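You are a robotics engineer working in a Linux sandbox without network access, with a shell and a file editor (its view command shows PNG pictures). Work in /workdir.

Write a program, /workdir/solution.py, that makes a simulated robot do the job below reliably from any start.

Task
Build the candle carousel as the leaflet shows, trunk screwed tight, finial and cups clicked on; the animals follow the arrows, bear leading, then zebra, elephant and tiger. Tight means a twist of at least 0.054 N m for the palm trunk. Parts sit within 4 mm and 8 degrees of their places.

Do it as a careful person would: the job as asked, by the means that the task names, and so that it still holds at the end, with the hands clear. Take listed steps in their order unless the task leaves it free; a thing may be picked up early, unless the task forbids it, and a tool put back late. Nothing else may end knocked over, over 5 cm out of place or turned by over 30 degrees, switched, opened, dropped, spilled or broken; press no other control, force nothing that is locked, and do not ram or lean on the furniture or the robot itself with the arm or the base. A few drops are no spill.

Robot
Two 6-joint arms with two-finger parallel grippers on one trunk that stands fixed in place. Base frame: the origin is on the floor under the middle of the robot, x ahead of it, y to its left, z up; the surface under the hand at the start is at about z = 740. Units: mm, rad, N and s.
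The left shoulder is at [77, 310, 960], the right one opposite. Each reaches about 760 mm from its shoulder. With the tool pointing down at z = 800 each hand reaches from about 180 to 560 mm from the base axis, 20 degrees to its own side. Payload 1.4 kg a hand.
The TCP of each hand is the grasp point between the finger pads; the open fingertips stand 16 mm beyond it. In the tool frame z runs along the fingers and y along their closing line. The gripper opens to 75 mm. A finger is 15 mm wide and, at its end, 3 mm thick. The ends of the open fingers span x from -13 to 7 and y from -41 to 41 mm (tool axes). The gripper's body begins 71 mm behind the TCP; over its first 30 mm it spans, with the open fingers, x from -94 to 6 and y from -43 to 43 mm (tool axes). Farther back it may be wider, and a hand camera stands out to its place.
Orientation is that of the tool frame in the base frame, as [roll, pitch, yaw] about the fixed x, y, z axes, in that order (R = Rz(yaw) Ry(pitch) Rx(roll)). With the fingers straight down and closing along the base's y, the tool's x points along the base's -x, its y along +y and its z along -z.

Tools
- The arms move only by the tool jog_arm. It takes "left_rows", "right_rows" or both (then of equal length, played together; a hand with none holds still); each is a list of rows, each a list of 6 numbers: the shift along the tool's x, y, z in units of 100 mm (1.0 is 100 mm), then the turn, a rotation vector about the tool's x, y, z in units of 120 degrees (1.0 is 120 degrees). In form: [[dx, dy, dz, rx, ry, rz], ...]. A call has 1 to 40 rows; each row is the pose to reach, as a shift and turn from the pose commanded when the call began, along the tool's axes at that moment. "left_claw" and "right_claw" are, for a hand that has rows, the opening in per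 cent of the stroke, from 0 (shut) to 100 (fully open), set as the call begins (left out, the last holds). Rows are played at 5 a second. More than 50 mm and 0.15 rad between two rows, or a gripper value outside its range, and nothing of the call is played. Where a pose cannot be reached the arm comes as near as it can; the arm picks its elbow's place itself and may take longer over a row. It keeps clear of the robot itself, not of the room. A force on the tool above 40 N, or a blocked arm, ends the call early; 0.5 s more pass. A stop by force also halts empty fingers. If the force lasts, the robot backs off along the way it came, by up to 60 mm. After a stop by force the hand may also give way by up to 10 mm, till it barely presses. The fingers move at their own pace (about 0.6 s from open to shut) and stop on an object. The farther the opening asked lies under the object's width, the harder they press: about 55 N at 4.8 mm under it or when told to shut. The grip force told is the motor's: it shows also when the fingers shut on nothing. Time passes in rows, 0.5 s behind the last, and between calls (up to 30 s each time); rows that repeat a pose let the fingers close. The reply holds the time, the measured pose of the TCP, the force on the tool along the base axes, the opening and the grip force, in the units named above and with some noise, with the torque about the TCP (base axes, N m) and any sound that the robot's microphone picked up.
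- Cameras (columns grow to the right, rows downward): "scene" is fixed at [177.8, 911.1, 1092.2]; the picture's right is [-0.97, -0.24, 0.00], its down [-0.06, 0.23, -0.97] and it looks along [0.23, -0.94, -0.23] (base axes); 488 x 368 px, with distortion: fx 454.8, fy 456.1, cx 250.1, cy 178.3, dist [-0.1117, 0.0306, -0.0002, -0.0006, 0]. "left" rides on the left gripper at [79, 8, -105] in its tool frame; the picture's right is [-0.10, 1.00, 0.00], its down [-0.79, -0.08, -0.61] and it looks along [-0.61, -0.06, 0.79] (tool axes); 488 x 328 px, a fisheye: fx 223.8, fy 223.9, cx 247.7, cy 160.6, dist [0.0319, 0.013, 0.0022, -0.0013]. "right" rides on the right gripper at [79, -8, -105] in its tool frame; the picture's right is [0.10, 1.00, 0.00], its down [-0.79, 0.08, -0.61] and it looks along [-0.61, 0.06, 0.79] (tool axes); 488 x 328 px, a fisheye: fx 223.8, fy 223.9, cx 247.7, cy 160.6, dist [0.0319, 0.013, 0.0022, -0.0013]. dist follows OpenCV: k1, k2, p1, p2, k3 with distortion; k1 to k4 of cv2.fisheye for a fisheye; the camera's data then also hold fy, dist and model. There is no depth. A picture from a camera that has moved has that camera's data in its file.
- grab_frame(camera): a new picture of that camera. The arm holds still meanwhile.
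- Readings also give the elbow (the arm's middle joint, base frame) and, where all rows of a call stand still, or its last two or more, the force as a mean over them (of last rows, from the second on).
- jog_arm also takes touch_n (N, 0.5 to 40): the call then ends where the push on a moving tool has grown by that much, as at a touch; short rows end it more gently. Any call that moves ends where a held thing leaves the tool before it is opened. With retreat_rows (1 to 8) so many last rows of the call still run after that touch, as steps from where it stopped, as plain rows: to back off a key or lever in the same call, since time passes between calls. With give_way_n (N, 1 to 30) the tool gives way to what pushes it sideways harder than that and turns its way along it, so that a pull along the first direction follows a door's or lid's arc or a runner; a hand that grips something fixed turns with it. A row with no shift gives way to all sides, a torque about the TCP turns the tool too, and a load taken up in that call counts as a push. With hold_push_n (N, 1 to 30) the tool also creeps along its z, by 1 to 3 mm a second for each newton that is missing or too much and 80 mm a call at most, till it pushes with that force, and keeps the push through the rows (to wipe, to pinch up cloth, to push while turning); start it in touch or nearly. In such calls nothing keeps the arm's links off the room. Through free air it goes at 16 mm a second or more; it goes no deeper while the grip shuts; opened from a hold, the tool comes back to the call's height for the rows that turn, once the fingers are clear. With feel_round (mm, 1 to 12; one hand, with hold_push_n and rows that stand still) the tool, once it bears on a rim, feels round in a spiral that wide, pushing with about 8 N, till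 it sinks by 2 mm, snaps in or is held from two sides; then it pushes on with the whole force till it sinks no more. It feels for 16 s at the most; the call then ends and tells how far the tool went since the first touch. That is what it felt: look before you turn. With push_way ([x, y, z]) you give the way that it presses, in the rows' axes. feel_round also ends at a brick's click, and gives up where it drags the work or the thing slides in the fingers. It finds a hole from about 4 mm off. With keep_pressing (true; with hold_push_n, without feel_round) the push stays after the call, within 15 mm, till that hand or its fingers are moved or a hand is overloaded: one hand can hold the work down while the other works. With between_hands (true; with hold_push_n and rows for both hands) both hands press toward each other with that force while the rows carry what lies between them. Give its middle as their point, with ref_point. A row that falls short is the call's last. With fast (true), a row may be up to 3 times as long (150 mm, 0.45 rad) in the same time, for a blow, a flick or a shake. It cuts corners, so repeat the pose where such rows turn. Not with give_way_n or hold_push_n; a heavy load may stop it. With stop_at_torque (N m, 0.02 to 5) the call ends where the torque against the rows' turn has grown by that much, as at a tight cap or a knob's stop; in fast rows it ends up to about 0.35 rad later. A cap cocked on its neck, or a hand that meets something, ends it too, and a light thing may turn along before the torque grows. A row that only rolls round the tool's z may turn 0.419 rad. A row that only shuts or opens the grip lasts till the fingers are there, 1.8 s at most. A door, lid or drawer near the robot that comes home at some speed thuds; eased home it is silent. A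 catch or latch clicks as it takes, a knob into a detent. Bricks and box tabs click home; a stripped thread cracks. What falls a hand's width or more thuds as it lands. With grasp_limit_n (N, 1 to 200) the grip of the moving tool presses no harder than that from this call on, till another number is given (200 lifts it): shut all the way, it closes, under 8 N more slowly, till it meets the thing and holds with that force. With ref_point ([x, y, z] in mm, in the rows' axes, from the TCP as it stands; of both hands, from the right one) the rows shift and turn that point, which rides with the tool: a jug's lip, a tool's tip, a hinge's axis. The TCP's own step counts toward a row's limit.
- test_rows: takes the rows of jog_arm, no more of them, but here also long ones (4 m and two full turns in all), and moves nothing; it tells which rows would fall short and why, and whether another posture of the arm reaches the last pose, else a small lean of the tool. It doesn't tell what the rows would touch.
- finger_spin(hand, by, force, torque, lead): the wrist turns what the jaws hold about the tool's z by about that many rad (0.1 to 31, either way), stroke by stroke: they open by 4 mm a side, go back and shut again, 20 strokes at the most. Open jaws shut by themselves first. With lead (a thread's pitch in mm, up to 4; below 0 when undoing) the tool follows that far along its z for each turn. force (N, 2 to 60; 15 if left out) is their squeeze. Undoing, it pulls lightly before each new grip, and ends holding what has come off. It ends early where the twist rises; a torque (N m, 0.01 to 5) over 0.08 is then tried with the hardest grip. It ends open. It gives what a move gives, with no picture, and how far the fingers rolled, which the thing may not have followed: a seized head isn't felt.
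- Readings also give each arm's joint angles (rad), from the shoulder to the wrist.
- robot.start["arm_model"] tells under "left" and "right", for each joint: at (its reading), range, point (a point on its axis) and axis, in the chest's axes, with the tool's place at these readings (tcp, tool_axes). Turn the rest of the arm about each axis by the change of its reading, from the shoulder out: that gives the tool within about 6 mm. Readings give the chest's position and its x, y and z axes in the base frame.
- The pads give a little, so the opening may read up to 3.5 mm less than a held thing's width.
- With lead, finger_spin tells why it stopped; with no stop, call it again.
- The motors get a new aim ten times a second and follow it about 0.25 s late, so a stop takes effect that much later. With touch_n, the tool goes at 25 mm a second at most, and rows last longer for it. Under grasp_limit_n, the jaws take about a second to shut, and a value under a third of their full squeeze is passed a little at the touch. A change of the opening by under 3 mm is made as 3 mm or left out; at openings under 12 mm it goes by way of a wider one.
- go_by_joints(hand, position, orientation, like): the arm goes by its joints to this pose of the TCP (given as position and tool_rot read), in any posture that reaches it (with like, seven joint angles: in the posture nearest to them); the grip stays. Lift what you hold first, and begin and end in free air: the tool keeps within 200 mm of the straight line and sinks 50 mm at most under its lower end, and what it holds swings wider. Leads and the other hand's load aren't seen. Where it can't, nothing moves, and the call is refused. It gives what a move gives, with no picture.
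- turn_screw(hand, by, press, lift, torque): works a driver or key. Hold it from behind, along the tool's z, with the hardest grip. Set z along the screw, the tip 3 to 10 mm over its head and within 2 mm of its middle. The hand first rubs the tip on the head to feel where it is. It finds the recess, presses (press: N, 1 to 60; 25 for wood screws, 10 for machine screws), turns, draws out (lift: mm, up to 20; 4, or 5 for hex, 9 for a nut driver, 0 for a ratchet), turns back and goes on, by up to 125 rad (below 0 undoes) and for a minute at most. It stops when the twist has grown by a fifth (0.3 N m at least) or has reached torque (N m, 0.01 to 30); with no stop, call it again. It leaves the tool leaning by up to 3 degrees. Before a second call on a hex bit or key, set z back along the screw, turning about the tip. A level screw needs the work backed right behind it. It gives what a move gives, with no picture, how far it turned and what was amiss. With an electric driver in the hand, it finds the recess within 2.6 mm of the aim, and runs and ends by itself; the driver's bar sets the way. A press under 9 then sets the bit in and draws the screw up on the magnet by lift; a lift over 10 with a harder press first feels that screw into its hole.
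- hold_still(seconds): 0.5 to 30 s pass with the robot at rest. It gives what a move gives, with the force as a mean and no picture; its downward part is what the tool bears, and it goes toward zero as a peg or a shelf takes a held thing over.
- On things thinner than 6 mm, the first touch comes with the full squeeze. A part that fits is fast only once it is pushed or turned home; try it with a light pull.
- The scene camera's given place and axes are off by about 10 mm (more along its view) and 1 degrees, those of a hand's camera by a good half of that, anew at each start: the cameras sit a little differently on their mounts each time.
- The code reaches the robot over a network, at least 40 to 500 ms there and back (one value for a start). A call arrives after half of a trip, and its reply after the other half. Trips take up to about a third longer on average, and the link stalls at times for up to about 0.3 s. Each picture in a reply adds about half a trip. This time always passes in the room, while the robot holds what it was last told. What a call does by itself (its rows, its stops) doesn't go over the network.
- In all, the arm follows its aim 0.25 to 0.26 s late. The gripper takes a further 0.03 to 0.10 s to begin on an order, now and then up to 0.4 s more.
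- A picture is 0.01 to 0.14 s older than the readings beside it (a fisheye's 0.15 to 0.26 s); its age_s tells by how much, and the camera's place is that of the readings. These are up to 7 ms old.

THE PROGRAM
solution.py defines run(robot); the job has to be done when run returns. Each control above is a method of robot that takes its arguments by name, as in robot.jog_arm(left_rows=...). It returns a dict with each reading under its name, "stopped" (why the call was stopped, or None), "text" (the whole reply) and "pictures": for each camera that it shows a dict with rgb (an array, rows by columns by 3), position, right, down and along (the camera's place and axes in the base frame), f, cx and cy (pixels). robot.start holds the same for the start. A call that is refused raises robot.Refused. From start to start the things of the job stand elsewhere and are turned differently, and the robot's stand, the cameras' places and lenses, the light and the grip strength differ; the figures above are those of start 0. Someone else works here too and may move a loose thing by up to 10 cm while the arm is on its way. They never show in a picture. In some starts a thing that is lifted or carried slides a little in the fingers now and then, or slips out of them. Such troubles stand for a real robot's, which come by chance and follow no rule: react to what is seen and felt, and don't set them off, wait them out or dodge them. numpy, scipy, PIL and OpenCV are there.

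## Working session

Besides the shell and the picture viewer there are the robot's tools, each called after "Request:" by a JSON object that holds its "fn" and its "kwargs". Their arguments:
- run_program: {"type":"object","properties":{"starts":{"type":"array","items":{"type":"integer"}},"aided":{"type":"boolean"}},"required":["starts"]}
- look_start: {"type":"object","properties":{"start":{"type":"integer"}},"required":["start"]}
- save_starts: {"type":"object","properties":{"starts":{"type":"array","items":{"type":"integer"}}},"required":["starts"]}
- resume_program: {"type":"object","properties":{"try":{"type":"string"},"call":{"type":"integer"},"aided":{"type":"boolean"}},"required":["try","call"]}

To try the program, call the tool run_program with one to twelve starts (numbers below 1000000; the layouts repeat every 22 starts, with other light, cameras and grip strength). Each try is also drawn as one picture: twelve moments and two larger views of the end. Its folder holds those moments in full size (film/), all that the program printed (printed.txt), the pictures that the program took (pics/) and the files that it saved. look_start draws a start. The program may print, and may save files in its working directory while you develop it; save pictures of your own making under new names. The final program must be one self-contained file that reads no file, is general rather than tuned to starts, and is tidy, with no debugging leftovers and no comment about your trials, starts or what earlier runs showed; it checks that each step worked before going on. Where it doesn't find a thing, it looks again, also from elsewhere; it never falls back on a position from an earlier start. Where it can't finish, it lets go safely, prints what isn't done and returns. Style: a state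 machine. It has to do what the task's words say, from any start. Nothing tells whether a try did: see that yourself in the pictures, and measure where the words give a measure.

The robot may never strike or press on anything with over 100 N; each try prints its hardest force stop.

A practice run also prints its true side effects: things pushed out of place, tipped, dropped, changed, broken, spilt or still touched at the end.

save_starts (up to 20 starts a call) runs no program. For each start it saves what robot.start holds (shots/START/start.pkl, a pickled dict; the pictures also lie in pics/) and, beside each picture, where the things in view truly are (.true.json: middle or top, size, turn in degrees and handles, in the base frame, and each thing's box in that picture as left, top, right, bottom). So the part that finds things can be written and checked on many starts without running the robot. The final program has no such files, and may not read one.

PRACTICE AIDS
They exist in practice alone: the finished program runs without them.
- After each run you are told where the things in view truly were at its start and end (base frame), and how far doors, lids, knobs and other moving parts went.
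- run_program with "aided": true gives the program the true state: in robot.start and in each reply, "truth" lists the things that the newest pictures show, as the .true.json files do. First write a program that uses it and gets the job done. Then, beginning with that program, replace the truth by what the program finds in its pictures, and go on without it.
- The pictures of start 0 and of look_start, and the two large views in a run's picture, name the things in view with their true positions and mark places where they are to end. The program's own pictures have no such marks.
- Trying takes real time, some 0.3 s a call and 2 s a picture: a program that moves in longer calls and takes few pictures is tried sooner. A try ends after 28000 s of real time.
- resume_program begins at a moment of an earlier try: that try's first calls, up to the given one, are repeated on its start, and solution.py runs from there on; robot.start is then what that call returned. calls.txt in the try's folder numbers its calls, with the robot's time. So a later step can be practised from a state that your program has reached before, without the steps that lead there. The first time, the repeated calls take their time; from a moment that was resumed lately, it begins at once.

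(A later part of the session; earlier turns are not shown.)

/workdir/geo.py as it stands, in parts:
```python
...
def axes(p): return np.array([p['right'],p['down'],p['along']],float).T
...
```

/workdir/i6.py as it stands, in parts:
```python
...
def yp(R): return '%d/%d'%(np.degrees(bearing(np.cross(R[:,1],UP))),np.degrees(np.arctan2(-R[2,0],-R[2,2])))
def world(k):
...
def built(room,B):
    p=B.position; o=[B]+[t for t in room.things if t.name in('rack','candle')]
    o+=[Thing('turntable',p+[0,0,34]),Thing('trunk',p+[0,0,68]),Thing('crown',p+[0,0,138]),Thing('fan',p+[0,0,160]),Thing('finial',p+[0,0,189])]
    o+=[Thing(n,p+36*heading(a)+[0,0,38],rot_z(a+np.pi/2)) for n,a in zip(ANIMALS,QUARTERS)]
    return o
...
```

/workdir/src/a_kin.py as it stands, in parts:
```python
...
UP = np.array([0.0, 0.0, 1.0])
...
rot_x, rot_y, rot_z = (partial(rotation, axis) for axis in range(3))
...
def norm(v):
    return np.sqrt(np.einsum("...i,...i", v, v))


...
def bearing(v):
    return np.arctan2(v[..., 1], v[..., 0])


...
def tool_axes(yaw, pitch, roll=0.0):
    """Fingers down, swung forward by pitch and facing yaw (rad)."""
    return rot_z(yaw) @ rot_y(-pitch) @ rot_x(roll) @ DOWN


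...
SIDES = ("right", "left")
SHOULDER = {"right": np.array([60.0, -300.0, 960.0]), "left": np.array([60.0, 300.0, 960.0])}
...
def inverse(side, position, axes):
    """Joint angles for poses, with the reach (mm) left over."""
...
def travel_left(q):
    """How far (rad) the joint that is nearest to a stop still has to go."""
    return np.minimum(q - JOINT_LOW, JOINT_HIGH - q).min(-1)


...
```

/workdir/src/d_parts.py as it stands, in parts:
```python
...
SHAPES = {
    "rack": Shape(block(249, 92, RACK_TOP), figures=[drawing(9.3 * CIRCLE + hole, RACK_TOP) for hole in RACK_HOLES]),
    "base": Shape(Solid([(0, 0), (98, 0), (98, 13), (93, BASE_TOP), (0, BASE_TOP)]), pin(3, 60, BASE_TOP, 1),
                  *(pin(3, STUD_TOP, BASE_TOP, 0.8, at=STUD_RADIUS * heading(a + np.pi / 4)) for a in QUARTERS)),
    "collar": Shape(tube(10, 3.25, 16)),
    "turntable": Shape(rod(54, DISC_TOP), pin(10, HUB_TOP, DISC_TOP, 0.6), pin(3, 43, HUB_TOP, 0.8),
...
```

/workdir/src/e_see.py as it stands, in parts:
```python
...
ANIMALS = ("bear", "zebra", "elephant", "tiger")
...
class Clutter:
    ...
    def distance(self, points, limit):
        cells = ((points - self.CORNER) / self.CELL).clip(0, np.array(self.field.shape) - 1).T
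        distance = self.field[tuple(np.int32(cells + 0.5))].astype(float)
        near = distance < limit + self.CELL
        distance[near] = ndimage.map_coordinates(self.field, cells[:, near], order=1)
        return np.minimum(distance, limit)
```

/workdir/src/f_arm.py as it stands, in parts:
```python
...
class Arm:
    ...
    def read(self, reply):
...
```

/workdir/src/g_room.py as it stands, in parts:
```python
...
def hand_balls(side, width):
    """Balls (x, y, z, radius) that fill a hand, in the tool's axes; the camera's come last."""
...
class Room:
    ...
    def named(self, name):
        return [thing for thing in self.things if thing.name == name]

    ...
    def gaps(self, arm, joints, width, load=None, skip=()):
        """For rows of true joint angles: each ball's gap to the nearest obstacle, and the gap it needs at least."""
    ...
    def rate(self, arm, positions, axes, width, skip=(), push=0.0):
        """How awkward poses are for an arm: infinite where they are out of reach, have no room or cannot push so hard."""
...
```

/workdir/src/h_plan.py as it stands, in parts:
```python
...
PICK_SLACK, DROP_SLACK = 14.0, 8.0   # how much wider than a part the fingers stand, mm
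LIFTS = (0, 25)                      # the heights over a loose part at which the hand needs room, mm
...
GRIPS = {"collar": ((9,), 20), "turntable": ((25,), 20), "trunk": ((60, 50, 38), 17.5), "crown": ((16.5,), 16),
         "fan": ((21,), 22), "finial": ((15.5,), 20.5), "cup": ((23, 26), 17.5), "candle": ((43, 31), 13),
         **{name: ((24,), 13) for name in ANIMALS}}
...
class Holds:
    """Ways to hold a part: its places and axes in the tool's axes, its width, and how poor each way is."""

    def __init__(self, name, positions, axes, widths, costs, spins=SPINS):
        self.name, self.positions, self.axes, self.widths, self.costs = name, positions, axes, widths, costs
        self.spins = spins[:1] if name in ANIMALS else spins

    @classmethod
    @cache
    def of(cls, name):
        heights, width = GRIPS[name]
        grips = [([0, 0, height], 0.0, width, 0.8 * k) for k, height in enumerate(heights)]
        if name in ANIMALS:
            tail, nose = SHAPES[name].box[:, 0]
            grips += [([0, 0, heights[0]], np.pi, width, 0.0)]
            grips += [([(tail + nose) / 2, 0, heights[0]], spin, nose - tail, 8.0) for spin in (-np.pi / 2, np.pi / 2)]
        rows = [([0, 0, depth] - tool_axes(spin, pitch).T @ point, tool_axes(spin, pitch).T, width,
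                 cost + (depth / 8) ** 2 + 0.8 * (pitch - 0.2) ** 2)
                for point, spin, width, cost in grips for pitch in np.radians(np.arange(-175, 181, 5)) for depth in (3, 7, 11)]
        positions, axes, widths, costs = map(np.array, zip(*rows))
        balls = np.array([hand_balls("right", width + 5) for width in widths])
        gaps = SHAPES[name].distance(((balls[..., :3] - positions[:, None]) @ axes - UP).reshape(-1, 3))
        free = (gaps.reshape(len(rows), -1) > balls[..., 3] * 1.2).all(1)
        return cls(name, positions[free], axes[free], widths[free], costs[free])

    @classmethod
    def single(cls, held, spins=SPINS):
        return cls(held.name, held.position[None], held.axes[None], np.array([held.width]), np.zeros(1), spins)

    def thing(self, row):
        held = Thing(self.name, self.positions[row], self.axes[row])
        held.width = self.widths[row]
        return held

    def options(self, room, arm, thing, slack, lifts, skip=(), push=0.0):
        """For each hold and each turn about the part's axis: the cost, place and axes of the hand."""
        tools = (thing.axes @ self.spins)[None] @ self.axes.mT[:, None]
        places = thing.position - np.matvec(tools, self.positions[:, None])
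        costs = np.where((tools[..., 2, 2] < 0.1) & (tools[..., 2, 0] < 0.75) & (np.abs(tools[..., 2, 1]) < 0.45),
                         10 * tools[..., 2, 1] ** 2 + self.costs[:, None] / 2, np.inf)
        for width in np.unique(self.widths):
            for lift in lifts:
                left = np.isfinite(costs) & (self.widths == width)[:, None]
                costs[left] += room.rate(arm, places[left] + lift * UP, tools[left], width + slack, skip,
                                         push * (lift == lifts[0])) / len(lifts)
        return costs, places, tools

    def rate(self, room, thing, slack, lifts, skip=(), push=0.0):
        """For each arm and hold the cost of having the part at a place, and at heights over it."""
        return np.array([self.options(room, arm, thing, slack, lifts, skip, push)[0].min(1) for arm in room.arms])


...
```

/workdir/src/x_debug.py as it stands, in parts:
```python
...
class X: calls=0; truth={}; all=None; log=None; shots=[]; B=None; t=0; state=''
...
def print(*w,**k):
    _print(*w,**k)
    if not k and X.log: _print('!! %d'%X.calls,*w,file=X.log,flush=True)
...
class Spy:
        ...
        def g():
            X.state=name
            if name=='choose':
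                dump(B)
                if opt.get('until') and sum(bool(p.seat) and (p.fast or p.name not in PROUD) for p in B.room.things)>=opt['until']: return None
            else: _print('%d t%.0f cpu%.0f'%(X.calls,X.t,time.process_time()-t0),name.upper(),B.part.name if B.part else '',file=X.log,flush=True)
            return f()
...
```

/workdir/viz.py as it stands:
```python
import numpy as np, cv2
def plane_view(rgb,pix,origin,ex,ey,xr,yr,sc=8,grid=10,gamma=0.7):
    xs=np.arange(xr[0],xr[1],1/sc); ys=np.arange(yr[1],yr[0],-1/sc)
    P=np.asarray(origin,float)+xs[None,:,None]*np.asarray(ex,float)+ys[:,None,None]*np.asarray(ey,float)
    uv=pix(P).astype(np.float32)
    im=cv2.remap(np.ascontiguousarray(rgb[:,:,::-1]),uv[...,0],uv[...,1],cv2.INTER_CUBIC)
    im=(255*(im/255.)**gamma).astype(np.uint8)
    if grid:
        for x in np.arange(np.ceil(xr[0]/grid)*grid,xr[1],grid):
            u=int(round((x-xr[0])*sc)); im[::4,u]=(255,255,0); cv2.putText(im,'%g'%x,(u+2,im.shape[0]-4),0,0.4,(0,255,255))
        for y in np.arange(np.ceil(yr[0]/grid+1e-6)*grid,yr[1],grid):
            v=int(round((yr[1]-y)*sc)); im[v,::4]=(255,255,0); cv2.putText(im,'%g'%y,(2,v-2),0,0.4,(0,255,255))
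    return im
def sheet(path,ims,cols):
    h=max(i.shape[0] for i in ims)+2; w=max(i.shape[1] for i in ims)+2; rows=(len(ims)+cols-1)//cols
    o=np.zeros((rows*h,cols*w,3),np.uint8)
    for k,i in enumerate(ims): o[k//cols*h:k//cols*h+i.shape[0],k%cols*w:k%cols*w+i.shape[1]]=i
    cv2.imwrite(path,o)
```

```bash
cd /workdir && cat src/m_main.py src/x_debug.py; cat i6.py i8.py
```

```text
# ------------------------------------------------------------ the state machine

STEPS = {"collar": 1, "turntable": 1, **dict.fromkeys(ANIMALS, 1), "trunk": 1, "crown": 1, "fan": 1, "finial": 1,
         "cup": 4, "candle": 4}
CLICK_PUSHES = {"finial": (22.0, 28.0, 32.0), "cup": (27.0, 34.0, 34.0)}   # N
RUNNING_PUSH = 7.0    # N; keeps the turntable still while the trunk's thread runs
TIGHT_PUSH = 24.0     # N; under it the turntable turns along only at a twist of some 0.09 N m
PATIENCE = 12         # attempts at one step

# The left hand's poses for the survey (x, y, z, and yaw, pitch and roll in degrees); the right hand mirrors them.
TOUR = np.array([(290, 330, 960, 0, -12, 0), (420, 330, 950, 0, 0, 0), (550, 320, 950, 0, 22, 0), (520, 200, 960, -20, 30, 25),
                 (400, 230, 950, -80, 5, 0), (300, 130, 950, -30, -5, 0), (430, 110, 960, -25, 8, -20), (550, 100, 960, -20, 42, 0),
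                 (420, 170, 950, 30, 18, 15), (370, 170, 960, 70, 5, -10), (330, 270, 1000, 0, 30, -25),
                 (300, 20, 1000, -35, 25, 20), (400, 0, 980, -60, 35, 0), (470, 260, 1090, 0, 35, 0)], float)
TABLE_LOW, TABLE_HIGH = np.array([140.0, -600]), np.array([800.0, 300])
SEARCH_SPOTS = np.array([(x, y, TABLE) for y in (-390, -220, -20, 150) for x in (290, 450, 620)])


class Builder:
    """Each state is a method that gives the next state; any trouble leads to recover."""

    def __init__(self, robot):
        self.link = Link(robot)
        self.room = Room(self.link.arms)
        self.hands = {arm.side: Hand(arm, self.room) for arm in self.link.arms}
        self.hand = self.hands["right"]   # the one at work
        self.part = self.held = self.target = self.trouble = None
        self.last_seen, self.shunned, self.attempts, self.inspections = None, [], 0, 0

    def run(self):
        state = self.survey
        while state:
            try:
                state = state()
            except Trouble as trouble:
                print(f"{state.__name__}: {trouble}")
                self.trouble, self.attempts = trouble, self.attempts + 1
                state = self.recover if self.attempts < PATIENCE else self.finish

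    def put_to_work(self, side):
        if self.hand is not self.hands[side]:
            self.hand.park()
        self.hand = self.hands[side]
        return self.hand

    def look_at(self, point, count):
        return self.put_to_work("left" if point[1] > 0 else "right").views_of(point, count)

    def step_done(self):
        self.shunned, self.attempts = [], 0
        return self.choose

    def survey(self):
        """Pictures the table with both hands, calibrates the arms by these pictures and finds the things."""
        room, shots = self.room, []
        calibrations = [arm.calibration for arm in room.arms]
        for arm in room.arms:
            arm.anchor()
            arm.swing(PARK[arm.side], PARK_AXES)
        for arm, mirror in zip(room.arms, (-1, 1)):
            for pose in TOUR * [1, mirror, 1, mirror, 1, mirror]:
                arm.swing(pose[:3], tool_axes(*np.radians(pose[3:])))
                shots.append(arm.look())
            arm.swing(PARK[arm.side], PARK_AXES)
        calibrate(shots, calibrations)
        for calibration in calibrations:
            calibration.table_hue = table_hue([shot for shot in shots if shot.side == calibration.side])
        room.things = []
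        take_stock(room, Chart(shots, TABLE_LOW, TABLE_HIGH), BIG_THINGS, rise=3)
        if not (room.named("base") and room.named("rack")):
            raise Trouble("the base or the rack is not in sight")
        level_by(room.things, shots, calibrations)
        take_stock(room, Chart(shots, TABLE_LOW, TABLE_HIGH), SMALL_THINGS)
        refit_all(room.things, shots, 2.5)
        level_by(room.things, shots, calibrations)
        room.clutter = Clutter(shots, room.things)
        for arm in room.arms:
            arm.locate()
            arm.anchor()
        return self.step_done()

    def choose(self):
        """Takes up the first of the leaflet's steps that is not done."""
        room, base = self.room, self.room.named("base")[0]
        if self.attempts >= PATIENCE:
            return self.finish
        for name, count in STEPS.items():
            seated = [part for part in room.named(name) if part.seat]
            loose = [part for part in room.named(name) if not part.seat]
            self.part = next((part for part in seated if name in PROUD and not part.fast), None)
            if self.part:
                return self.screw if name == "trunk" else self.click
            if len(seated) < count:
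                if name == "cup" and len(seated) >= 2 and range_of(base.position) > FAR_RANGE and norm(plan_tow(room, base)[1]):
                    return self.tow
                if len(seated) + len(loose) < count and (self.last_seen is not None or not loose):
                    return self.search
                self.part = min(loose, key=lambda part: norm(part.position - base.position))
                return self.plan
        return self.inspect

    def plan(self):
        seats = free_seats(self.room, self.part.name)
        if self.part.name == "bear" and len(seats) > 1:
            price_pockets(self.room, seats)
        arm, self.held, self.target = plan_transfer(self.room, self.part, seats, self.shunned)
        self.put_to_work(arm.side)
        return self.pick

    def pick(self):
        self.hand.pick(self.part, self.held)
        return self.insert if isinstance(self.target, Seat) else self.set_down

    def set_down(self):
        self.hand.set_down(self.target)
        self.held, self.attempts = None, self.attempts + 1
        return self.choose

    def insert(self):
        clicks = self.link.clicks
        self.hand.insert(self.target)
        self.part = self.hand.release()
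        self.seat_part(self.target)
        self.part.fast = self.link.clicks > clicks and self.part.name in CLICK_PUSHES
        return self.verify

    def seat_part(self, seat):
        part = self.part
        if part.name == "turntable":
            seat.yaw = part.yaw() - seat.host.yaw()
        if part.name == "fan":
            part.shape = FAN_ON_ROD
        part.seat = seat
        part.take(seat.thing())

    def unseat(self, part, seen):
        """Takes a part that does not sit well for a loose one, or for missing if it was not seen."""
        part.seat, part.fast, part.shape = None, False, SHAPES[part.name]
        if seen is None:
            raise Lost(part)
        part.take(seen)
        raise Trouble(f"the {part.name} does not sit well")

    def verify(self):
        """Lets go of a seated part and sees that it sits well, looking twice if need be."""
        part = self.part
        shots = self.hand.leave(part, self.held.width + DROP_SLACK)
        seen, sits = sight_on_seat(self.room, part, part.seat, shots)
        if not sits:
            seen, sits = sight_on_seat(self.room, part, part.seat, self.hand.views_of(part.middle(), 4))
        if not sits:
            self.unseat(part, seen)
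        self.held = None
        return self.step_done()

    def click(self):
        """Grips a seated cup or finial anew and pushes it down till it is heard to click."""
        pushes = CLICK_PUSHES[self.part.name]
        arm, self.held = plan_grip(self.room, self.part, pushes[-1], self.shunned)
        self.put_to_work(arm.side).grasp(self.part, self.held, DROP_SLACK, (0, 14))
        clicks = self.link.clicks
        for push in pushes:
            arm.follow(np.tile(arm.true_joints, (5, 1)), push)
            trace("pushed", push, arm.tcp - arm.goal[0], arm.force, self.link.clicks - clicks)
            if self.link.clicks > clicks:
                self.part.fast = True
                return self.verify
        raise Trouble(f"the {self.part.name} does not click")

    def screw(self):
        """Runs the trunk down, stroke by stroke, then turns on under a hard push till the turntable goes along."""
        arm, self.held, axes, angle = plan_strokes(self.room, self.part, TIGHT_PUSH)
        hand, opening = self.put_to_work(arm.side), self.held.width + PICK_SLACK
        centre = hand.grasp(self.part, self.held, PICK_SLACK, LIFTS, (self.part.axes.T @ axes @ self.held.axes)[None]).position
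        push = RUNNING_PUSH
        for _ in range(int(14 * np.pi / angle)):
            follow_turntable(self.room, [arm.look()])
            hand.swivel(centre, -angle, push)
            arm.grip(opening)
            hand.swivel(centre, angle)
            went_along = follow_turntable(self.room, [arm.look()]) < -angle / 2
            if went_along and push == TIGHT_PUSH:
                self.part.fast = True
                return self.verify
            push = TIGHT_PUSH if went_along else push
            arm.settle(1.0, 1)
            hand.close_on(self.held, opening)
        raise Trouble("the trunk does not get tight")

    def tow(self):
        """Draws the carousel nearer by a clicked cup, so that the far studs come within reach."""
        room, base = self.room, self.room.named("base")[0]
        self.attempts += 1
        self.part, shift = plan_tow(room, base)
        arm, self.held = plan_grip(room, self.part, 0.0, self.shunned)
        hand = self.put_to_work(arm.side)
        hand.grasp(self.part, self.held, DROP_SLACK, (0, 14))
        start, path = arm.tcp, arm.line(arm.tcp + shift, arm.goal[1], 6)
        free = np.logical_and.accumulate(room.clear(arm, path, arm.width + DROP_SLACK, skip=room.carousel()))
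        if not free.any():
            raise Trouble("no room to draw the carousel nearer")
        arm.follow(path[free], learn=False)
        arm.relax()
        trace("towed", shift, arm.tcp - start, free.mean())
        room.correct(base, towed(base, self.part, (arm.tcp - start) * [1, 1, 0]))
        relocate(room, base, hand.leave(self.part, self.held.width + DROP_SLACK))
        self.held = None
        return self.choose

    def search(self):
        """Looks for what is missing: around the place where it was last seen, else all over the table."""
        room, place, self.last_seen = self.room, self.last_seen, None
        count = len(room.things)
        if place is not None:
            spot = np.r_[place[:2], TABLE + 10]
            take_stock(room, Chart(self.look_at(spot, 4), spot[:2] - 170, spot[:2] + 170), BIG_THINGS + SMALL_THINGS)
        else:
            shots = [shot for spot in SEARCH_SPOTS for shot in self.look_at(spot, 2 + self.attempts % 2)]
            take_stock(room, Chart(shots, TABLE_LOW, TABLE_HIGH), BIG_THINGS + SMALL_THINGS)
            self.attempts += 3 * (len(room.things) == count)
        return self.choose

    def find_carousel(self):
        """Finds the base anew, and how far the turntable has turned."""
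        room, base = self.room, self.room.named("base")[0]
        shots = self.look_at(base.point([0, 0, 40]), 5)
        loose = [thing for thing in room.things if thing not in room.carousel()]
        seen = sight(room, base, shots) or next(iter(Chart(shots, base.position[:2] - 230, base.position[:2] + 230).find(["base"], loose)), None)
        if seen is None:
            raise Lost(base)
        room.correct(base, seen.moved(axes=rot_z(base.yaw() + wrap(seen.yaw() - base.yaw(), np.pi / 2))))
        for turntable in room.named("turntable"):
            if turntable.seat:
                follow_turntable(room, shots)
                guesses = [(turntable.moved(axes=rot_z(angle) @ turntable.axes), doubt(1, 0.1, 0.6)) for angle in (0, -0.3, 0.3, -0.6, 0.6)]
                room.correct(turntable, best_fit(guesses, shots, others(room, turntable)))
        return self.choose

    def recover(self):
        """Frees the hand after a trouble, and takes note of what has gone astray."""
        room, arm, lost = self.room, self.hand.arm, getattr(self.trouble, "thing", None)
        if room.clutter is None:
            return self.survey
        self.link.call("hold_still", seconds=0.5)
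        if self.held and not lost:
            self.shunned.append((arm.side, self.held))
        if arm.held and arm.width < arm.held.width - 6:
            print(f"the {arm.held.name} has slipped out of the fingers")
            self.last_seen, arm.held = arm.load().middle(), None
        self.free_hand()
        self.held = None
        if lost in room.carousel():
            return self.find_carousel
        if lost in room.things:
            room.things.remove(lost)
            self.last_seen = lost.middle()
        return self.choose

    def free_hand(self):
        """Sets a held part down where that is easiest, or opens the fingers."""
        room, arm = self.room, self.hand.arm
        if arm.held:
            rests = rests_for(room, self.part) + [self.part]
            costs = [Holds.single(arm.held).options(room, arm, rest, DROP_SLACK, LIFTS)[0].min()
                     + norm(rest.position - arm.tcp) / 100 + 5 * (rest.axes[2, 2] < 0.9) for rest in rests]
            self.hand.set_down(rests[np.argmin(costs)])
        elif self.held and arm.width < self.held.width + 3:
            arm.relax()
            arm.grip(self.held.width + DROP_SLACK)

    def inspect(self):
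        """Looks the finished carousel over."""
        room = self.room
        self.inspections += 1
        if self.inspections > 3:
            return self.finish
        shots = self.look_at(room.named("base")[0].point([0, 0, 70]), 5)
        relocate(room, room.named("base")[0], shots)
        for part in room.carousel():
            if part.name in ("cup", "candle", "finial", "fan"):
                sight_on_seat(room, part, part.seat, shots)
        return self.finish

    def finish(self):
        """Takes the hands clear, and tells what is left undone."""
        for step in (self.free_hand, self.hand.park) if self.room.clutter else ():
            try:
                step()
            except Trouble as trouble:
                print(f"finish: {trouble}")
        done = Counter(part.name for part in self.room.things if part.seat and (part.fast or part.name not in PROUD))
        undone = Counter(STEPS) - done
        print("not done: " + ", ".join(undone.elements()) if undone else "the carousel is built")


def run(robot):
    Builder(robot).run()


# ---- debugging harness
import pickle,time,os,json,traceback,sys
np.set_printoptions(precision=1,suppress=True,linewidth=220)
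class X: calls=0; truth={}; all=None; log=None; shots=[]; B=None; t=0; state=''
def trace(*w):
    if X.log: print('  %d'%X.calls,*[('%.2f'%x if isinstance(x,float) else x) for x in w],file=X.log,flush=True)
_print=print
def print(*w,**k):
    _print(*w,**k)
    if not k and X.log: _print('!! %d'%X.calls,*w,file=X.log,flush=True)
def yp(R): return '%d/%d'%(np.degrees(bearing(np.cross(R[:,1],UP))),np.degrees(np.arctan2(-R[2,0],-R[2,2])))
class Spy:
    def __init__(s,robot): s.r=robot; s.start=robot.start; s.Refused=robot.Refused
    def __getattr__(s,name):
        def f(**kw):
            r=getattr(s.r,name)(**kw); X.calls+=1; X.t=r.get('t',X.t)
            if r.get('truth'): X.all=r['truth']
            if r.get('stopped') or r.get('heard') or 'out of reach' in r.get('text',''): trace('CALL',name,r.get('stopped'),r.get('heard'),[l for l in r['text'].split('\n') if 'reach' in l])
            return r
        return f
_look=Arm.look
def look(a):
    sh=_look(a); sh.call=X.calls; sh.truth=X.all; sh.state=X.state; sh.held=a.load() if a.held else None; sh.pic=len(X.shots)
    X.shots.append(dict(side=sh.side,joints=sh.joints,width=sh.width,tag=X.state,call=X.calls,truth=X.all,slack=sh.slack,held=flat(sh.held) if sh.held else None,things=[(t.name,t.position,t.axes) for t in X.B.room.things])); np.save('s%03d.npy'%X.calls,sh.rgb); return sh
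Arm.look=look
def flat(t,things=()):
    d={k:v for k,v in vars(t).items() if k not in('shape','seat')}
    if t.seat: d['seat']={**vars(t.seat),'host':things.index(t.seat.host)}
    return d
def unflat(ds):
    T=[Thing(d['name'],d['position']) for d in ds]
    for t,d in zip(T,ds):
        vars(t).update(d)
        if d.get('seat'):
            t.seat=Seat.__new__(Seat); vars(t.seat).update(d['seat']); t.seat.host=T[d['seat']['host']]
            if t.name=='fan': t.shape=FAN_ON_ROD
    return T
def dump(B):
    room=B.room
    pickle.dump(dict(calls=X.calls,things=[flat(t,room.things) for t in room.things],clutter=(room.clutter.heights,room.clutter.front),side=B.hand.arm.side,last_seen=B.last_seen,
        arms=[{k:(vars(v) if k=='calibration' else v) for k,v in vars(a).items() if k not in('link','held')} for a in room.arms]),open('m%d.pkl'%X.calls,'wb'))
def restore(room,d):
    room.things=unflat(d['things']); C=room.clutter=Clutter.__new__(Clutter); C.heights,C.front=d['clutter']
    zs=np.arange(C.CORNER[2],C.END[2],C.CELL); C.field=np.float32(ndimage.distance_transform_edt(zs-TABLE>C.heights[...,None])-0.5)*C.CELL
    for a,v in zip(room.arms,d['arms']): v=dict(v); vars(a.calibration).update(v.pop('calibration')); vars(a).update(v)
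def run(robot):
    X.log=open('log.txt','w'); B=X.B=Builder(Spy(robot)); opt=json.load(open('/workdir/opt.json')); t0=time.process_time()
    def spy(name):
        f=getattr(B,name)
        def g():
            X.state=name
            if name=='choose':
                dump(B)
                if opt.get('until') and sum(bool(p.seat) and (p.fast or p.name not in PROUD) for p in B.room.things)>=opt['until']: return None
            else: _print('%d t%.0f cpu%.0f'%(X.calls,X.t,time.process_time()-t0),name.upper(),B.part.name if B.part else '',file=X.log,flush=True)
            return f()
        g.__name__=name; setattr(B,name,g)
    for n in 'survey choose plan pick set_down insert verify click screw tow search find_carousel recover inspect finish'.split(): spy(n)
    if robot.start['t']>5:
        d=pickle.load(open('/workdir/runs/%s.pkl'%opt['resume'],'rb')); restore(B.room,d); X.calls=d['calls']; B.hand=B.hands[d['side']]; B.last_seen=d['last_seen']; B.survey=B.choose
    try: B.run()
    except Exception: _print(traceback.format_exc(),file=X.log); raise
    finally:
        pickle.dump((X.shots,{a.side:vars(a.calibration) for a in B.room.arms}),open('shots2.pkl','wb')); trace('END t%.0f cpu%.0f'%(X.t,time.process_time()-t0))
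from lib import *
def yp(R): return '%d/%d'%(np.degrees(bearing(np.cross(R[:,1],UP))),np.degrees(np.arctan2(-R[2,0],-R[2,2])))
def world(k):
    K,V=pickle.load(open(f'/workdir/runs/{RUNS[k]}/found.pkl','rb')); arms=[Arm(None,s) for s in SIDES]; room=Room(arms)
    for a,v,y in zip(arms,V,(-320,380)):
        a.calibration.values=v; a.joints=a.aim=inverse(a.side,np.array([280.,y,1000]),tool_axes(0,.26))[0]; a.width=75; a.locate(); a.goal=a.tcp,a.tool
        a.tcp=a.tcp+[0,0,500]
    for d in K: t=Thing(d['name'],d['position']); vars(t).update(d); room.things.append(t)
    C=Clutter.__new__(Clutter); C.heights,C.front=pickle.load(open(f'runs/{RUNS[k]}/clutter.pkl','rb'))
    zs=np.arange(C.CORNER[2],C.END[2],C.CELL); C.field=np.float32(ndimage.distance_transform_edt(zs-TABLE>C.heights[...,None])-0.5)*C.CELL; room.clutter=[C]
    return room
def built(room,B):
    p=B.position; o=[B]+[t for t in room.things if t.name in('rack','candle')]
    o+=[Thing('turntable',p+[0,0,34]),Thing('trunk',p+[0,0,68]),Thing('crown',p+[0,0,138]),Thing('fan',p+[0,0,160]),Thing('finial',p+[0,0,189])]
    o+=[Thing(n,p+36*heading(a)+[0,0,38],rot_z(a+np.pi/2)) for n,a in zip(ANIMALS,QUARTERS)]
    return o
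if __name__=='__main__':
  H={n:Holds.of(n) for n in('cup','candle')}
  for k in range(22):
    room=world(k); B=[t for t in room.things if t.name=='base'][0]; room.things=built(room,B); out=[]
    for n,z,push in(('cup',18,32),('candle',32,0)):
      for a in (QUARTERS+np.pi/4)[[0,3]]:
        seat=Seat(n,B,78*heading(a-wrap(B.yaw(),np.pi/2)*0+(wrap(B.yaw(),np.pi/2)-B.yaw()))+[0,0,z]); s=''
        for arm in room.arms:
            c,p,t=H[n].rate(room,arm,seat.thing(),DROP_SLACK,seat.lifts(),push=push); c=c+H[n].costs/2; i=c.argmin()
            if np.isfinite(c[i]): s+='%s%.1f %s '%(arm.side[0],c[i],yp(t[i]))
        out.append('%-30s'%s)
    print('L%-2d'%k,'%d,%d'%tuple(B.position[:2]),'|'.join(out))
from i6 import *
import time
# dry run of the planner
X.log=None
for k in map(int,sys.argv[1:]):
    room=world(k); room.clutter=room.clutter[0]; out=[]; t0=time.time(); base=room.named('base')[0]
    for a in room.arms: a.locate()
    def mv(arm,p,R,w):
        q,ok=arm.solve(p,R); room.route(arm,q,w); arm.true_joints=q; arm.tcp,arm.tool=p,R
    for name,count in STEPS.items():
      for i in range(count):
        try:
            if name=='cup' and i>=2 and range_of(base.position)>FAR_RANGE:
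                cup,shift=plan_tow(room,base); room.correct(base,towed(base,cup,shift)); out.append('TOW%s>%d'%(shift[:2].astype(int),range_of(base.position)))
            for hop in range(4):
                part=min([p for p in room.named(name) if not p.seat],key=lambda p:norm(p.position-base.position)); seats=free_seats(room,name)
                if name=='bear': price_pockets(room,seats)
                arm,held,stop=plan_transfer(room,part,seats,[]); H=Hand(arm,room); hs=Holds.single(held)
                c0=hs.options(room,arm,part,PICK_SLACK,LIFTS)[0].min(); p,R=H.pose_for(held,part,PICK_SLACK,LIFTS); mv(arm,p+25*UP,R,held.width+14); room.things.remove(part); arm.held=held
                seat=isinstance(stop,Seat); tg=stop.thing() if seat else stop; lifts=stop.lifts if seat else LIFTS
                c1=hs.options(room,arm,tg,DROP_SLACK,lifts)[0].min(); p,R=H.pose_for(held,tg,DROP_SLACK,lifts); mv(arm,p+lifts[-1]*UP,R,held.width); arm.held=None
                part=tg.moved(); room.things.append(part); s='%s%s%.0f>%.0f'%(name[:3] if hop==0 else '+',arm.side[0].upper(),c0,c1)+('' if seat else 'r')
                if name in('cup','candle') and seat: s+='(%s)'%yp(R).split('/')[1]
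                if seat:
                    part.seat=stop; part.fast=True
                    if name=='fan': part.shape=FAN_ON_ROD
                    if name=='trunk': a2,h,ax,ang=plan_strokes(room,part,24); s+='[%s %d]'%(yp(ax),np.degrees(ang))
                    if name in CLICK_PUSHES: a2,h=plan_grip(room,part,CLICK_PUSHES[name][-1],[]); s+='[%s%s]'%(a2.side[0],yp(h.axes.T).split('/')[1])
                out.append(s); mv(arm,PARK[arm.side],PARK_AXES,held.width+8)
                if seat: break
        except Trouble as e:
            out.append('***%s: %s'%(name,e)); room.arms[0].held=room.arms[1].held=None
            if name!='cup' and name!='candle': break
      else: continue
      break
    print('L%d %.0fs'%(k,time.time()-t0),' '.join(out),flush=True)
```

```bash
cd /workdir && cat lib.py | head -60; cat i9.py
```

```text
import pickle,sys,numpy as np,cv2
exec(''.join(open('/workdir/src/'+f).read() for f in sorted(f for f in __import__('os').listdir('/workdir/src') if f.endswith('.py'))))
RACK_CANDLES = np.array([[x, 25.0, RACK_FLOOR] for x in (-102.5, -52.5, -2.5, 47.5)])
from viz import *
import json,glob
np.set_printoptions(precision=2,suppress=True,linewidth=190)
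def load(run):
    d=pickle.load(open(f'/workdir/runs/{run}/shots.pkl','rb')); c=pickle.load(open(f'/workdir/runs/{run}/cal.pkl','rb'))
    cals={}
    for s in SIDES:
        cals[s]=Calibration(s); v=c[s].get('values',np.zeros(15)); cals[s].values[:len(v)]=v
    lens={}
    for s in SIDES:
        j=json.load(open((sorted(glob.glob(f'/workdir/runs/{run}/pics/*_{s}.json'))+[f'/workdir/start0/pics/000_{s}.json'])[0]))
        j['rgb']=d[0]['rgb']; lens[s]=Lens(j)
    o=[]
    for x in d:
        sh=Shot(x['rgb'],lens[x['side']],cals[x['side']],x['joints'],x['width']); sh.slack=x['slack']; sh.locate(); sh.tag=x['tag']; sh.truth=x['truth']; o.append(sh)
    return o,cals

SC=np.r_[[1e3]*6,1,1,1,[1e3]*3,1,1,1,1e3,1e3]
def load_old(run):
    L=pickle.load(open('/workdir/runs/'+run+'/log.pkl','rb')); cal={s:Calibration(s) for s in SIDES}; shots=[]; play={s:0 for s in SIDES}; lastq={}
    for r in L:
        if 'cmd' in r:
            s=r['cmd'][0]; q0=(1 if s=='right' else -1)*r[s+'_joint angles'][0]; w=r[s+'_width']
            play[s]=np.clip(play[s]-(q0-lastq.get(s,q0)),-PLAY,PLAY); lastq[s]=q0
        elif r['tag'] in('cal','claw'):
            s=list(r['pictures'])[0]; p=r['pictures'][s]; q=joints_of_picture(s,p); q[0]+=play[s]
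            shots.append(Shot(p['rgb'],Lens(p),cal[s],q,w)); shots[-1].truth=r.get('truth'); shots[-1].tag=r['tag']
    return shots,cal

def overlay(s,things,half=None,px=380,others=(),dots=True):
    t=things[0]; half=half or norm(np.ptp(t.shape.box,axis=0))*0.55; p=t.middle(); sc=px/2/half
    d=unit(p-s.place); ex=unit(np.cross(d,UP)); ey=np.cross(ex,d)
    im=plane_view(s.rgb,s.pixels,p,ex,ey,(-half,half),(-half,half),sc,0)
    for t in things if dots else []:
        P,_=visible_edges(s,t,[o for o in list(things)+list(others) if o is not t]); v=P-s.place; Q=s.place+v*(norm(p-s.place)/(v@d))[:,None]-p
        for u,w in zip((Q@ex+half)*sc,(half-Q@ey)*sc): cv2.circle(im,(int(u*8),int(w*8)),6,(255,255,0),-1,cv2.LINE_AA,3)
    return im
def truth_things(T):
    o=[]
    for t in T:
        n=t['name'].split()[-1]; R=rot_z(np.radians(t['yaw'])); th=Thing(n,[0,0,0],R)
        c=th.shape.box.mean(0)
        if n in('bear','zebra','elephant','tiger'): x=th.shape.solids[1].outline[:,0]; c[0]=(x.min()+x.max())/2
        th.position=np.array(t['centre'])-R@c
        if not t['tilt']: th.position[2]=t['foot_top_z'][0]
        th.tilt=t['tilt']; o.append(th)
    C=sorted([t for t in o if t.name=='candle'],key=lambda t:t.position[0])
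    if len(C)==4 and all(abs(t.position[2]-748)<1 for t in C):
        R=rot_z(bearing(C[3].position-C[0].position)); r=Thing('rack',np.mean([t.position for t in C],0)-R@RACK_CANDLES.mean(0),R); r.tilt=0; o.append(r)
    return o
def all_truth(S):
    T={}
    for s in S:
        for t in s.truth or []: T[(t['name'],tuple(t['centre']))]=t
    return list(T.values())
def best_shots(S,t,n=6):
    p=t.middle(); o=[s for s in S if in_view(s,p[None])[0]]; o.sort(key=lambda s:norm(s.place-p)); return o[:n]
from i6 import *
for k,n in((1,'tiger'),(2,'finial'),(3,'finial'),(4,'finial'),(0,'finial'),(5,'cup')):
    room=world(k); room.clutter=room.clutter[0]; H=Holds.of(n); B=room.named('base')[0]
    for part in room.named(n):
        print(k,n,len(H.costs),part.position,part.axes[:,2],np.degrees(part.yaw()),'start',H.rate(room,part,14,LIFTS).min(1),'clutter',room.clutter.distance(part.position[None]+[0,0,20],200))
    if n=='finial':
        room.things=built(room,B); room.things.remove(room.named('finial')[0]); f=room.named('fan')[0]; f.shape=FAN_ON_ROD; s=Seat('finial',f); print('  seat',H.rate(room,s.thing(),8,s.lifts).min(1))
print(sorted(set(np.degrees(np.arctan2(-Holds.of('finial').axes[:,0,2],-Holds.of('finial').axes[:,2,2])).round())))
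```

```bash
cd /workdir && cat > j1.py <<'E'
from i6 import *
X.log=None
for k in range(22):
    room=world(k); room.clutter=room.clutter[0]; out=[]
    for part in room.things:
        if part.name in('base','rack'): continue
        H=Holds.of(part.name); c=H.rate(room,part,PICK_SLACK,LIFTS).min()
        if c>7:
            keep,cl=room.things,room.clutter
            room.things=[part]; c1=H.rate(room,part,PICK_SLACK,LIFTS).min()
            room.clutter=part; c2=H.rate(room,part,PICK_SLACK,LIFTS).min()
            room.things,room.clutter=keep,cl
            out.append('%s(%d,%d,%d r%d ax%d/%d) %.1f|%.1f|%.1f'%(part.name,*part.position,min(norm((part.position-SHOULDER[s])[:2]) for s in SIDES),np.degrees(np.arccos(part.axes[2,2])),np.degrees(bearing(part.axes[:,2 if part.axes[2,2]<.9 else 0])),c,c1,c2))
    print('L%d'%k,'; '.join(out),flush=True)
E
export OMP_NUM_THREADS=1 OPENBLAS_NUM_THREADS=1; time python3 j1.py
```

```text
L0 
L1 tiger(703,-142,740 r662 ax0/-87) inf|5.9|5.3; cup(672,15,739 r675 ax0/0) inf|2.7|2.7; cup(744,87,739 r716 ax0/0) inf|inf|inf
L2 finial(685,67,748 r667 ax84/-123) inf|inf|inf
L3 finial(656,93,748 r630 ax84/88) inf|inf|inf; cup(736,56,739 r718 ax0/0) inf|inf|inf
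L4 finial(736,-173,748 r688 ax84/176) inf|3.7|3.7; cup(703,192,739 r652 ax0/0) inf|inf|1.7
L5 
L6 
L7 
L8 elephant(615,176,740 r569 ax0/120) inf|4.7|0.8; cup(725,111,739 r691 ax0/0) inf|4.5|4.5
L9 collar(662,-121,739 r628 ax0/0) inf|inf|inf; finial(605,158,748 r563 ax84/-65) inf|inf|3.7; cup(679,-7,739 r685 ax0/0) inf|2.3|2.3
L10 
L11 
L12 
L13 elephant(652,-6,740 r661 ax0/97) inf|5.5|4.7; collar(652,-260,739 r594 ax0/0) inf|inf|2.5
L14 finial(664,35,748 r659 ax84/-110) inf|inf|inf
L15 
L16 bear(685,-15,739 r687 ax0/174) inf|inf|inf; finial(653,-41,748 r647 ax84/-52) inf|inf|inf
L17 collar(677,-416,739 r628 ax0/0) inf|inf|inf; finial(671,139,748 r632 ax84/34) inf|inf|inf
L18 finial(674,87,749 r650 ax84/-99) inf|inf|inf
L19 finial(667,156,748 r624 ax84/-87) inf|inf|inf
L20 finial(679,64,748 r662 ax84/52) inf|inf|inf
L21 finial(687,-170,748 r640 ax84/-151) inf|2.2|2.2; cup(736,78,739 r712 ax0/0) inf|3.8|3.8
real	1m14.507s
user	1m9.735s
sys	0m2.394s
```

```bash
cd /workdir && cat > j2.py <<'E'
from i6 import *
X.log=None
room=world(16); room.clutter=room.clutter[0]; part=room.named('bear')[0]; H=Holds.of('bear')
room.things=[part]; room.clutter=part
for arm in room.arms:
    tools=(part.axes@H.axes.mT); places=part.position-np.matvec(tools,H.positions)
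    q,reach=arm.calibration.inverse(places,tools); g,l=room.gaps(arm,q,27)
    for i in range(len(q)):
        if tools[i,2,2]<-.3 and reach[i]>-15 and (g[i]-l).min()>-8: print(arm.side,yp(tools[i]),H.positions[i],'reach %.1f travel %.2f gap %.1f ball %d'%(reach[i],travel_left(q[i]),(g[i]-l).min(),(g[i]-l).argmin()),len(l))
print(hand_balls('right',20)[-12:])
E
python3 j2.py
```

```text
right 174/-50 [-18.39   0.    18.43] reach 15.0 travel -0.64 gap -7.9 ball 116 161
right 174/-50 [-18.39   0.    22.43] reach 17.8 travel -0.64 gap -5.4 ball 116 161
right 174/-50 [-18.39   0.    26.43] reach 20.5 travel -0.63 gap -3.6 ball 108 161
right 174/-45 [-16.97   0.    19.97] reach 6.8 travel -0.61 gap -0.1 ball 108 161
right 174/-45 [-16.97   0.    23.97] reach 9.3 travel -0.61 gap 2.7 ball 108 161
right 174/-45 [-16.97   0.    27.97] reach 11.8 travel -0.60 gap 5.5 ball 108 161
right 174/-40 [-15.43   0.    21.39] reach -3.3 travel -0.58 gap 3.9 ball 60 161
right 174/-40 [-15.43   0.    25.39] reach -1.1 travel -0.58 gap 5.2 ball 60 161
right 174/-40 [-15.43   0.    29.39] reach 1.2 travel -0.58 gap 5.9 ball 2 161
right 174/-35 [-13.77   0.    26.66] reach -13.1 travel -0.56 gap -1.7 ball 60 161
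right 174/-35 [-13.77   0.    30.66] reach -11.1 travel -0.56 gap -0.6 ball 60 161
right -5/55 [19.66  0.   16.77] reach -11.4 travel 0.20 gap -0.8 ball 152 161
right -5/55 [19.66  0.   20.77] reach -8.7 travel 0.20 gap 1.0 ball 2 161
right -5/55 [19.66  0.   24.77] reach -5.9 travel 0.20 gap 2.5 ball 2 161
left 174/-50 [-18.39   0.    18.43] reach 24.0 travel -0.75 gap -7.9 ball 116 161
left 174/-50 [-18.39   0.    22.43] reach 27.0 travel -0.75 gap -5.4 ball 116 161
left 174/-50 [-18.39   0.    26.43] reach 30.0 travel -0.75 gap -3.6 ball 108 161
left 174/-45 [-16.97   0.    19.97] reach 15.4 travel -0.73 gap -0.1 ball 108 161
left 174/-45 [-16.97   0.    23.97] reach 18.2 travel -0.72 gap 2.7 ball 108 161
left 174/-45 [-16.97   0.    27.97] reach 20.9 travel -0.72 gap 5.5 ball 108 161
left 174/-40 [-15.43   0.    21.39] reach 4.7 travel -0.71 gap 5.7 ball 0 161
left 174/-40 [-15.43   0.    25.39] reach 7.2 travel -0.70 gap 5.9 ball 2 161
left 174/-40 [-15.43   0.    29.39] reach 9.7 travel -0.70 gap 5.9 ball 60 161
left 174/-35 [-13.77   0.    22.66] reach -7.8 travel -0.69 gap 2.4 ball 2 161
left 174/-35 [-13.77   0.    26.66] reach -5.7 travel -0.69 gap 3.3 ball 2 161
left 174/-35 [-13.77   0.    30.66] reach -3.5 travel -0.69 gap 4.3 ball 2 161
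left -5/55 [19.66  0.   16.77] reach -6.3 travel 0.20 gap -1.0 ball 150 161
left -5/55 [19.66  0.   20.77] reach -3.3 travel 0.20 gap 1.2 ball 150 161
left -5/55 [19.66  0.   24.77] reach -0.3 travel 0.20 gap 3.4 ball 150 161
[[ -82.      0.    -98.     20.  ]
 [  -5.      0.   -125.      9.  ]
 [   6.67    0.   -125.      9.  ]
 [  18.33    0.   -125.      9.  ]
 [  30.      0.   -125.      9.  ]
 [  41.67    0.   -125.      9.  ]
 [  53.33    0.   -125.      9.  ]
 [  65.      0.   -125.      9.  ]
 [  79.25   -7.8  -104.8    15.  ]
 [  88.03  -18.71 -117.45   17.  ]
 [  89.     -8.75 -117.45   17.  ]
 [  89.98    1.2  -117.45   17.  ]]
```

```bash
cd /workdir && python3 - <<'E'
import re
p='src/h_plan.py'; s=open(p).read()
old=s[s.index("    @classmethod\n    @cache\n    def of(cls, name):"):s.index("    @classmethod\n    def single(")]
new='''    @classmethod
    def build(cls, name, grips, pitch_step, pad_points):
        """The holds that leave the fingers free, for grips given as point, attitude, width and cost."""
        rows = [(pad - tool_axes(0, pitch).T @ attitude @ point, tool_axes(0, pitch).T @ attitude, width,
                 cost + (norm(pad) / 8) ** 2 + 0.8 * (pitch - 0.2) ** 2)
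                for point, attitude, width, cost in grips for pad in np.array(pad_points)
                for pitch in np.radians(np.arange(-175, 181, pitch_step) if attitude[2, 2] > 0.5 else np.arange(0, 10, pitch_step))]
        positions, axes, widths, costs = map(np.array, zip(*rows))
        balls = np.array([hand_balls("right", width + 5) for width in widths])
        gaps = SHAPES[name].distance(((balls[..., :3] - positions[:, None]) @ axes - UP).reshape(-1, 3))
        return cls(name, positions, axes, widths, costs).only((gaps.reshape(len(rows), -1) > balls[..., 3] * 1.2).all(1))

    @classmethod
    @cache
    def of(cls, name):
        heights, width = GRIPS[name]
        grips = [([0, 0, height], rot_z(spin), width, 0.8 * k) for k, height in enumerate(heights)
                 for spin in ((0, np.pi) if name in ANIMALS else (0,))]
        return cls.build(name, grips, 5, [(0, 0, depth) for depth in (3, 7, 11)])

    @classmethod
    @cache
    def stretched(cls, name):
        """Holds by the fingers' very ends, or from end to end, for a part that the usual ones do not reach."""
        (height, *_), width = GRIPS[name]
        tail, nose = SHAPES[name].box[:, 0]
        grips = [([0, 0, height + rise], np.eye(3), width, 3 + rise / 2) for rise in ((0,) if name == "finial" else (0, 2, 4))]
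        if name in ANIMALS:
            grips = [([x, 0, z], rot_z(spin), width, cost + abs(x) / 9) for (_, _, z), _, _, cost in grips[::2]
                     for x in (-9, 0, 9) for spin in (0, np.pi)]
            grips += [([(tail + nose) / 2, 0, height + 2], rot_z(spin), nose - tail, 9.0) for spin in (-np.pi / 2, np.pi / 2)]
        if name == "finial":
            length = SHAPES[name].height
            grips += [([0, 0, length / 2], rot_x(tilt), length, 6.0) for tilt in (-np.pi / 2, np.pi / 2)]
        return cls.build(name, grips, 2.5, [(0, 0, 7), (2, 0, 11)])

    def only(self, rows):
        return Holds(self.name, self.positions[rows], self.axes[rows], self.widths[rows], self.costs[rows], self.spins)

    def __add__(self, other):
        return Holds(self.name, *(np.concatenate([getattr(holds, field) for holds in (self, other)])
                                  for field in ("positions", "axes", "widths", "costs")), self.spins)

'''
s=s.replace(old,new)
open(p,'w').write(s)
E
cat > j1.py <<'E'
from i6 import *
X.log=None
print({n:(len(Holds.of(n).costs),len(Holds.stretched(n).costs)) for n in GRIPS})
for k in (1,2,3,4,8,9,13,14,16,17,18,19,20,21):
    room=world(k); room.clutter=room.clutter[0]; out=[]
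    for part in room.things:
        if part.name in('base','rack'): continue
        H=Holds.of(part.name); c=H.rate(room,part,PICK_SLACK,LIFTS).min()
        if c>7:
            H=Holds.stretched(part.name); c=H.rate(room,part,PICK_SLACK,LIFTS).min()
            keep,cl=room.things,room.clutter
            room.things=[t for t in keep if t.name in('base','rack','candle') or t is part]; c1=H.rate(room,part,PICK_SLACK,LIFTS).min()
            room.things=built(room,room.named('base')[0])+[part]; c3=H.rate(room,part,PICK_SLACK,LIFTS).min()
            room.things=[part];room.clutter=part; c2=H.rate(room,part,PICK_SLACK,LIFTS).min()
            room.things,room.clutter=keep,cl
            out.append('%s(%d,%d,%d r%d ax%d/%d) %.1f|fixed %.1f|built %.1f|free %.1f'%(part.name,*part.position,min(norm((part.position-SHOULDER[s])[:2]) for s in SIDES),np.degrees(np.arccos(part.axes[2,2])),np.degrees(bearing(part.axes[:,2 if part.axes[2,2]<.9 else 0])),c,c1,c3,c2))
    print('L%d'%k,'; '.join(out),flush=True)
E
export OMP_NUM_THREADS=1 OPENBLAS_NUM_THREADS=1; time python3 j1.py
```

```text
{'collar': (216, 858), 'turntable': (73, 373), 'trunk': (570, 822), 'crown': (12, 190), 'fan': (13, 215), 'finial': (216, 302), 'cup': (165, 414), 'candle': (432, 858), 'bear': (432, 4004), 'zebra': (432, 4004), 'elephant': (432, 4004), 'tiger': (432, 4004)}
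L1 tiger(703,-142,740 r662 ax0/-87) 7.5|fixed 7.5|built inf|free 5.7; cup(672,15,739 r675 ax0/0) inf|fixed inf|built inf|free 4.1; cup(744,87,739 r716 ax0/0) inf|fixed inf|built inf|free inf
L2 bear(572,90,739 r553 ax0/108) 6.9|fixed 6.9|built 6.9|free 2.4; finial(685,67,748 r667 ax84/-123) inf|fixed inf|built inf|free 5.4
L3 finial(656,93,748 r630 ax84/88) inf|fixed inf|built inf|free 5.0; cup(736,56,739 r718 ax0/0) inf|fixed inf|built inf|free inf
L4 finial(736,-173,748 r688 ax84/176) inf|fixed inf|built inf|free 5.0; cup(703,192,739 r652 ax0/0) inf|fixed inf|built inf|free 3.3
L8 elephant(615,176,740 r569 ax0/120) inf|fixed inf|built inf|free 2.6; cup(725,111,739 r691 ax0/0) inf|fixed 6.2|built 6.2|free 6.2
L9 collar(662,-121,739 r628 ax0/0) 3.7|fixed 3.7|built 7.1|free 3.5; finial(605,158,748 r563 ax84/-65) inf|fixed 5.8|built 5.8|free 5.0; cup(679,-7,739 r685 ax0/0) inf|fixed 3.9|built 3.9|free 3.6
L13 elephant(652,-6,740 r661 ax0/97) inf|fixed 7.2|built 7.2|free 5.5; collar(652,-260,739 r594 ax0/0) 3.5|fixed 3.5|built 3.8|free 3.4
L14 finial(664,35,748 r659 ax84/-110) 5.1|fixed 5.0|built 5.0|free 5.0
L16 bear(685,-15,739 r687 ax0/174) 6.9|fixed 6.9|built 6.9|free 5.9; finial(653,-41,748 r647 ax84/-52) 7.3|fixed 7.3|built inf|free 5.3
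L17 collar(677,-416,739 r628 ax0/0) 4.3|fixed 4.1|built 4.1|free 3.5; finial(671,139,748 r632 ax84/34) inf|fixed inf|built inf|free 6.3
L18 finial(674,87,749 r650 ax84/-99) inf|fixed inf|built inf|free 5.0
L19 finial(667,156,748 r624 ax84/-87) 5.4|fixed 5.0|built 5.0|free 4.9
L20 finial(679,64,748 r662 ax84/52) inf|fixed inf|built inf|free 5.5
L21 finial(687,-170,748 r640 ax84/-151) 4.2|fixed 4.2|built inf|free 3.3; cup(736,78,739 r712 ax0/0) inf|fixed 5.4|built 5.4|free 5.4
real	0m49.717s
user	0m45.798s
sys	0m1.743s
```

```bash
cd /workdir && cat i5.py; cat viz.py | head -40; ls v | tail -5
```

```text
from lib import *
ims=[]
COL=dict(base=(60,90,160),rack=(150,200,230),turntable=(120,220,220),fan=(200,200,255),crown=(0,200,0),trunk=(0,60,120),candle=(0,0,255),cup=(0,220,255),collar=(255,200,0),finial=(255,0,255))
for k in range(22):
    S,c,K=load_found(k); C=Clutter(S,K); pickle.dump((C.heights,C.front),open(f'runs/{RUNS[k]}/clutter.pkl','wb'))
    H=np.minimum(C.heights,200); im=np.repeat((50+H).astype(np.uint8)[...,None],3,2); im[:int((C.front-60)/6)]=0
    im=cv2.resize(im[::-1,::-1],None,fx=1.8,fy=1.8,interpolation=0)
    for t in K:
        P=t.point(t.shape.skin); uv=np.c_[(660-P[:,1])*.3,(900-P[:,0])*.3]; cv2.fillConvexPoly(im,cv2.convexHull(uv.astype(np.int32)),COL.get(t.name,(255,255,255)))
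        if t.name=='base':
            B=t
            for a in QUARTERS: p=t.point(78*heading(a+np.pi/4)); cv2.circle(im,(int((660-p[1])*.3),int((900-p[0])*.3)),2,(255,255,255),-1)
    im=im[10:-10,70:-20].copy(); cv2.putText(im,'L%d %d,%d'%(k,*B.position[:2]),(3,14),0,.45,(0,0,255),1); ims.append(im)
sheet('v/a.png',ims,6)
import numpy as np, cv2
def plane_view(rgb,pix,origin,ex,ey,xr,yr,sc=8,grid=10,gamma=0.7):
    xs=np.arange(xr[0],xr[1],1/sc); ys=np.arange(yr[1],yr[0],-1/sc)
    P=np.asarray(origin,float)+xs[None,:,None]*np.asarray(ex,float)+ys[:,None,None]*np.asarray(ey,float)
    uv=pix(P).astype(np.float32)
    im=cv2.remap(np.ascontiguousarray(rgb[:,:,::-1]),uv[...,0],uv[...,1],cv2.INTER_CUBIC)
    im=(255*(im/255.)**gamma).astype(np.uint8)
    if grid:
        for x in np.arange(np.ceil(xr[0]/grid)*grid,xr[1],grid):
            u=int(round((x-xr[0])*sc)); im[::4,u]=(255,255,0); cv2.putText(im,'%g'%x,(u+2,im.shape[0]-4),0,0.4,(0,255,255))
        for y in np.arange(np.ceil(yr[0]/grid+1e-6)*grid,yr[1],grid):
            v=int(round((yr[1]-y)*sc)); im[v,::4]=(255,255,0); cv2.putText(im,'%g'%y,(2,v-2),0,0.4,(0,255,255))
    return im
def sheet(path,ims,cols):
    h=max(i.shape[0] for i in ims)+2; w=max(i.shape[1] for i in ims)+2; rows=(len(ims)+cols-1)//cols
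    o=np.zeros((rows*h,cols*w,3),np.uint8)
    for k,i in enumerate(ims): o[k//cols*h:k//cols*h+i.shape[0],k%cols*w:k%cols*w+i.shape[1]]=i
    cv2.imwrite(path,o)
a.png
b.png
c.png
t.png
```

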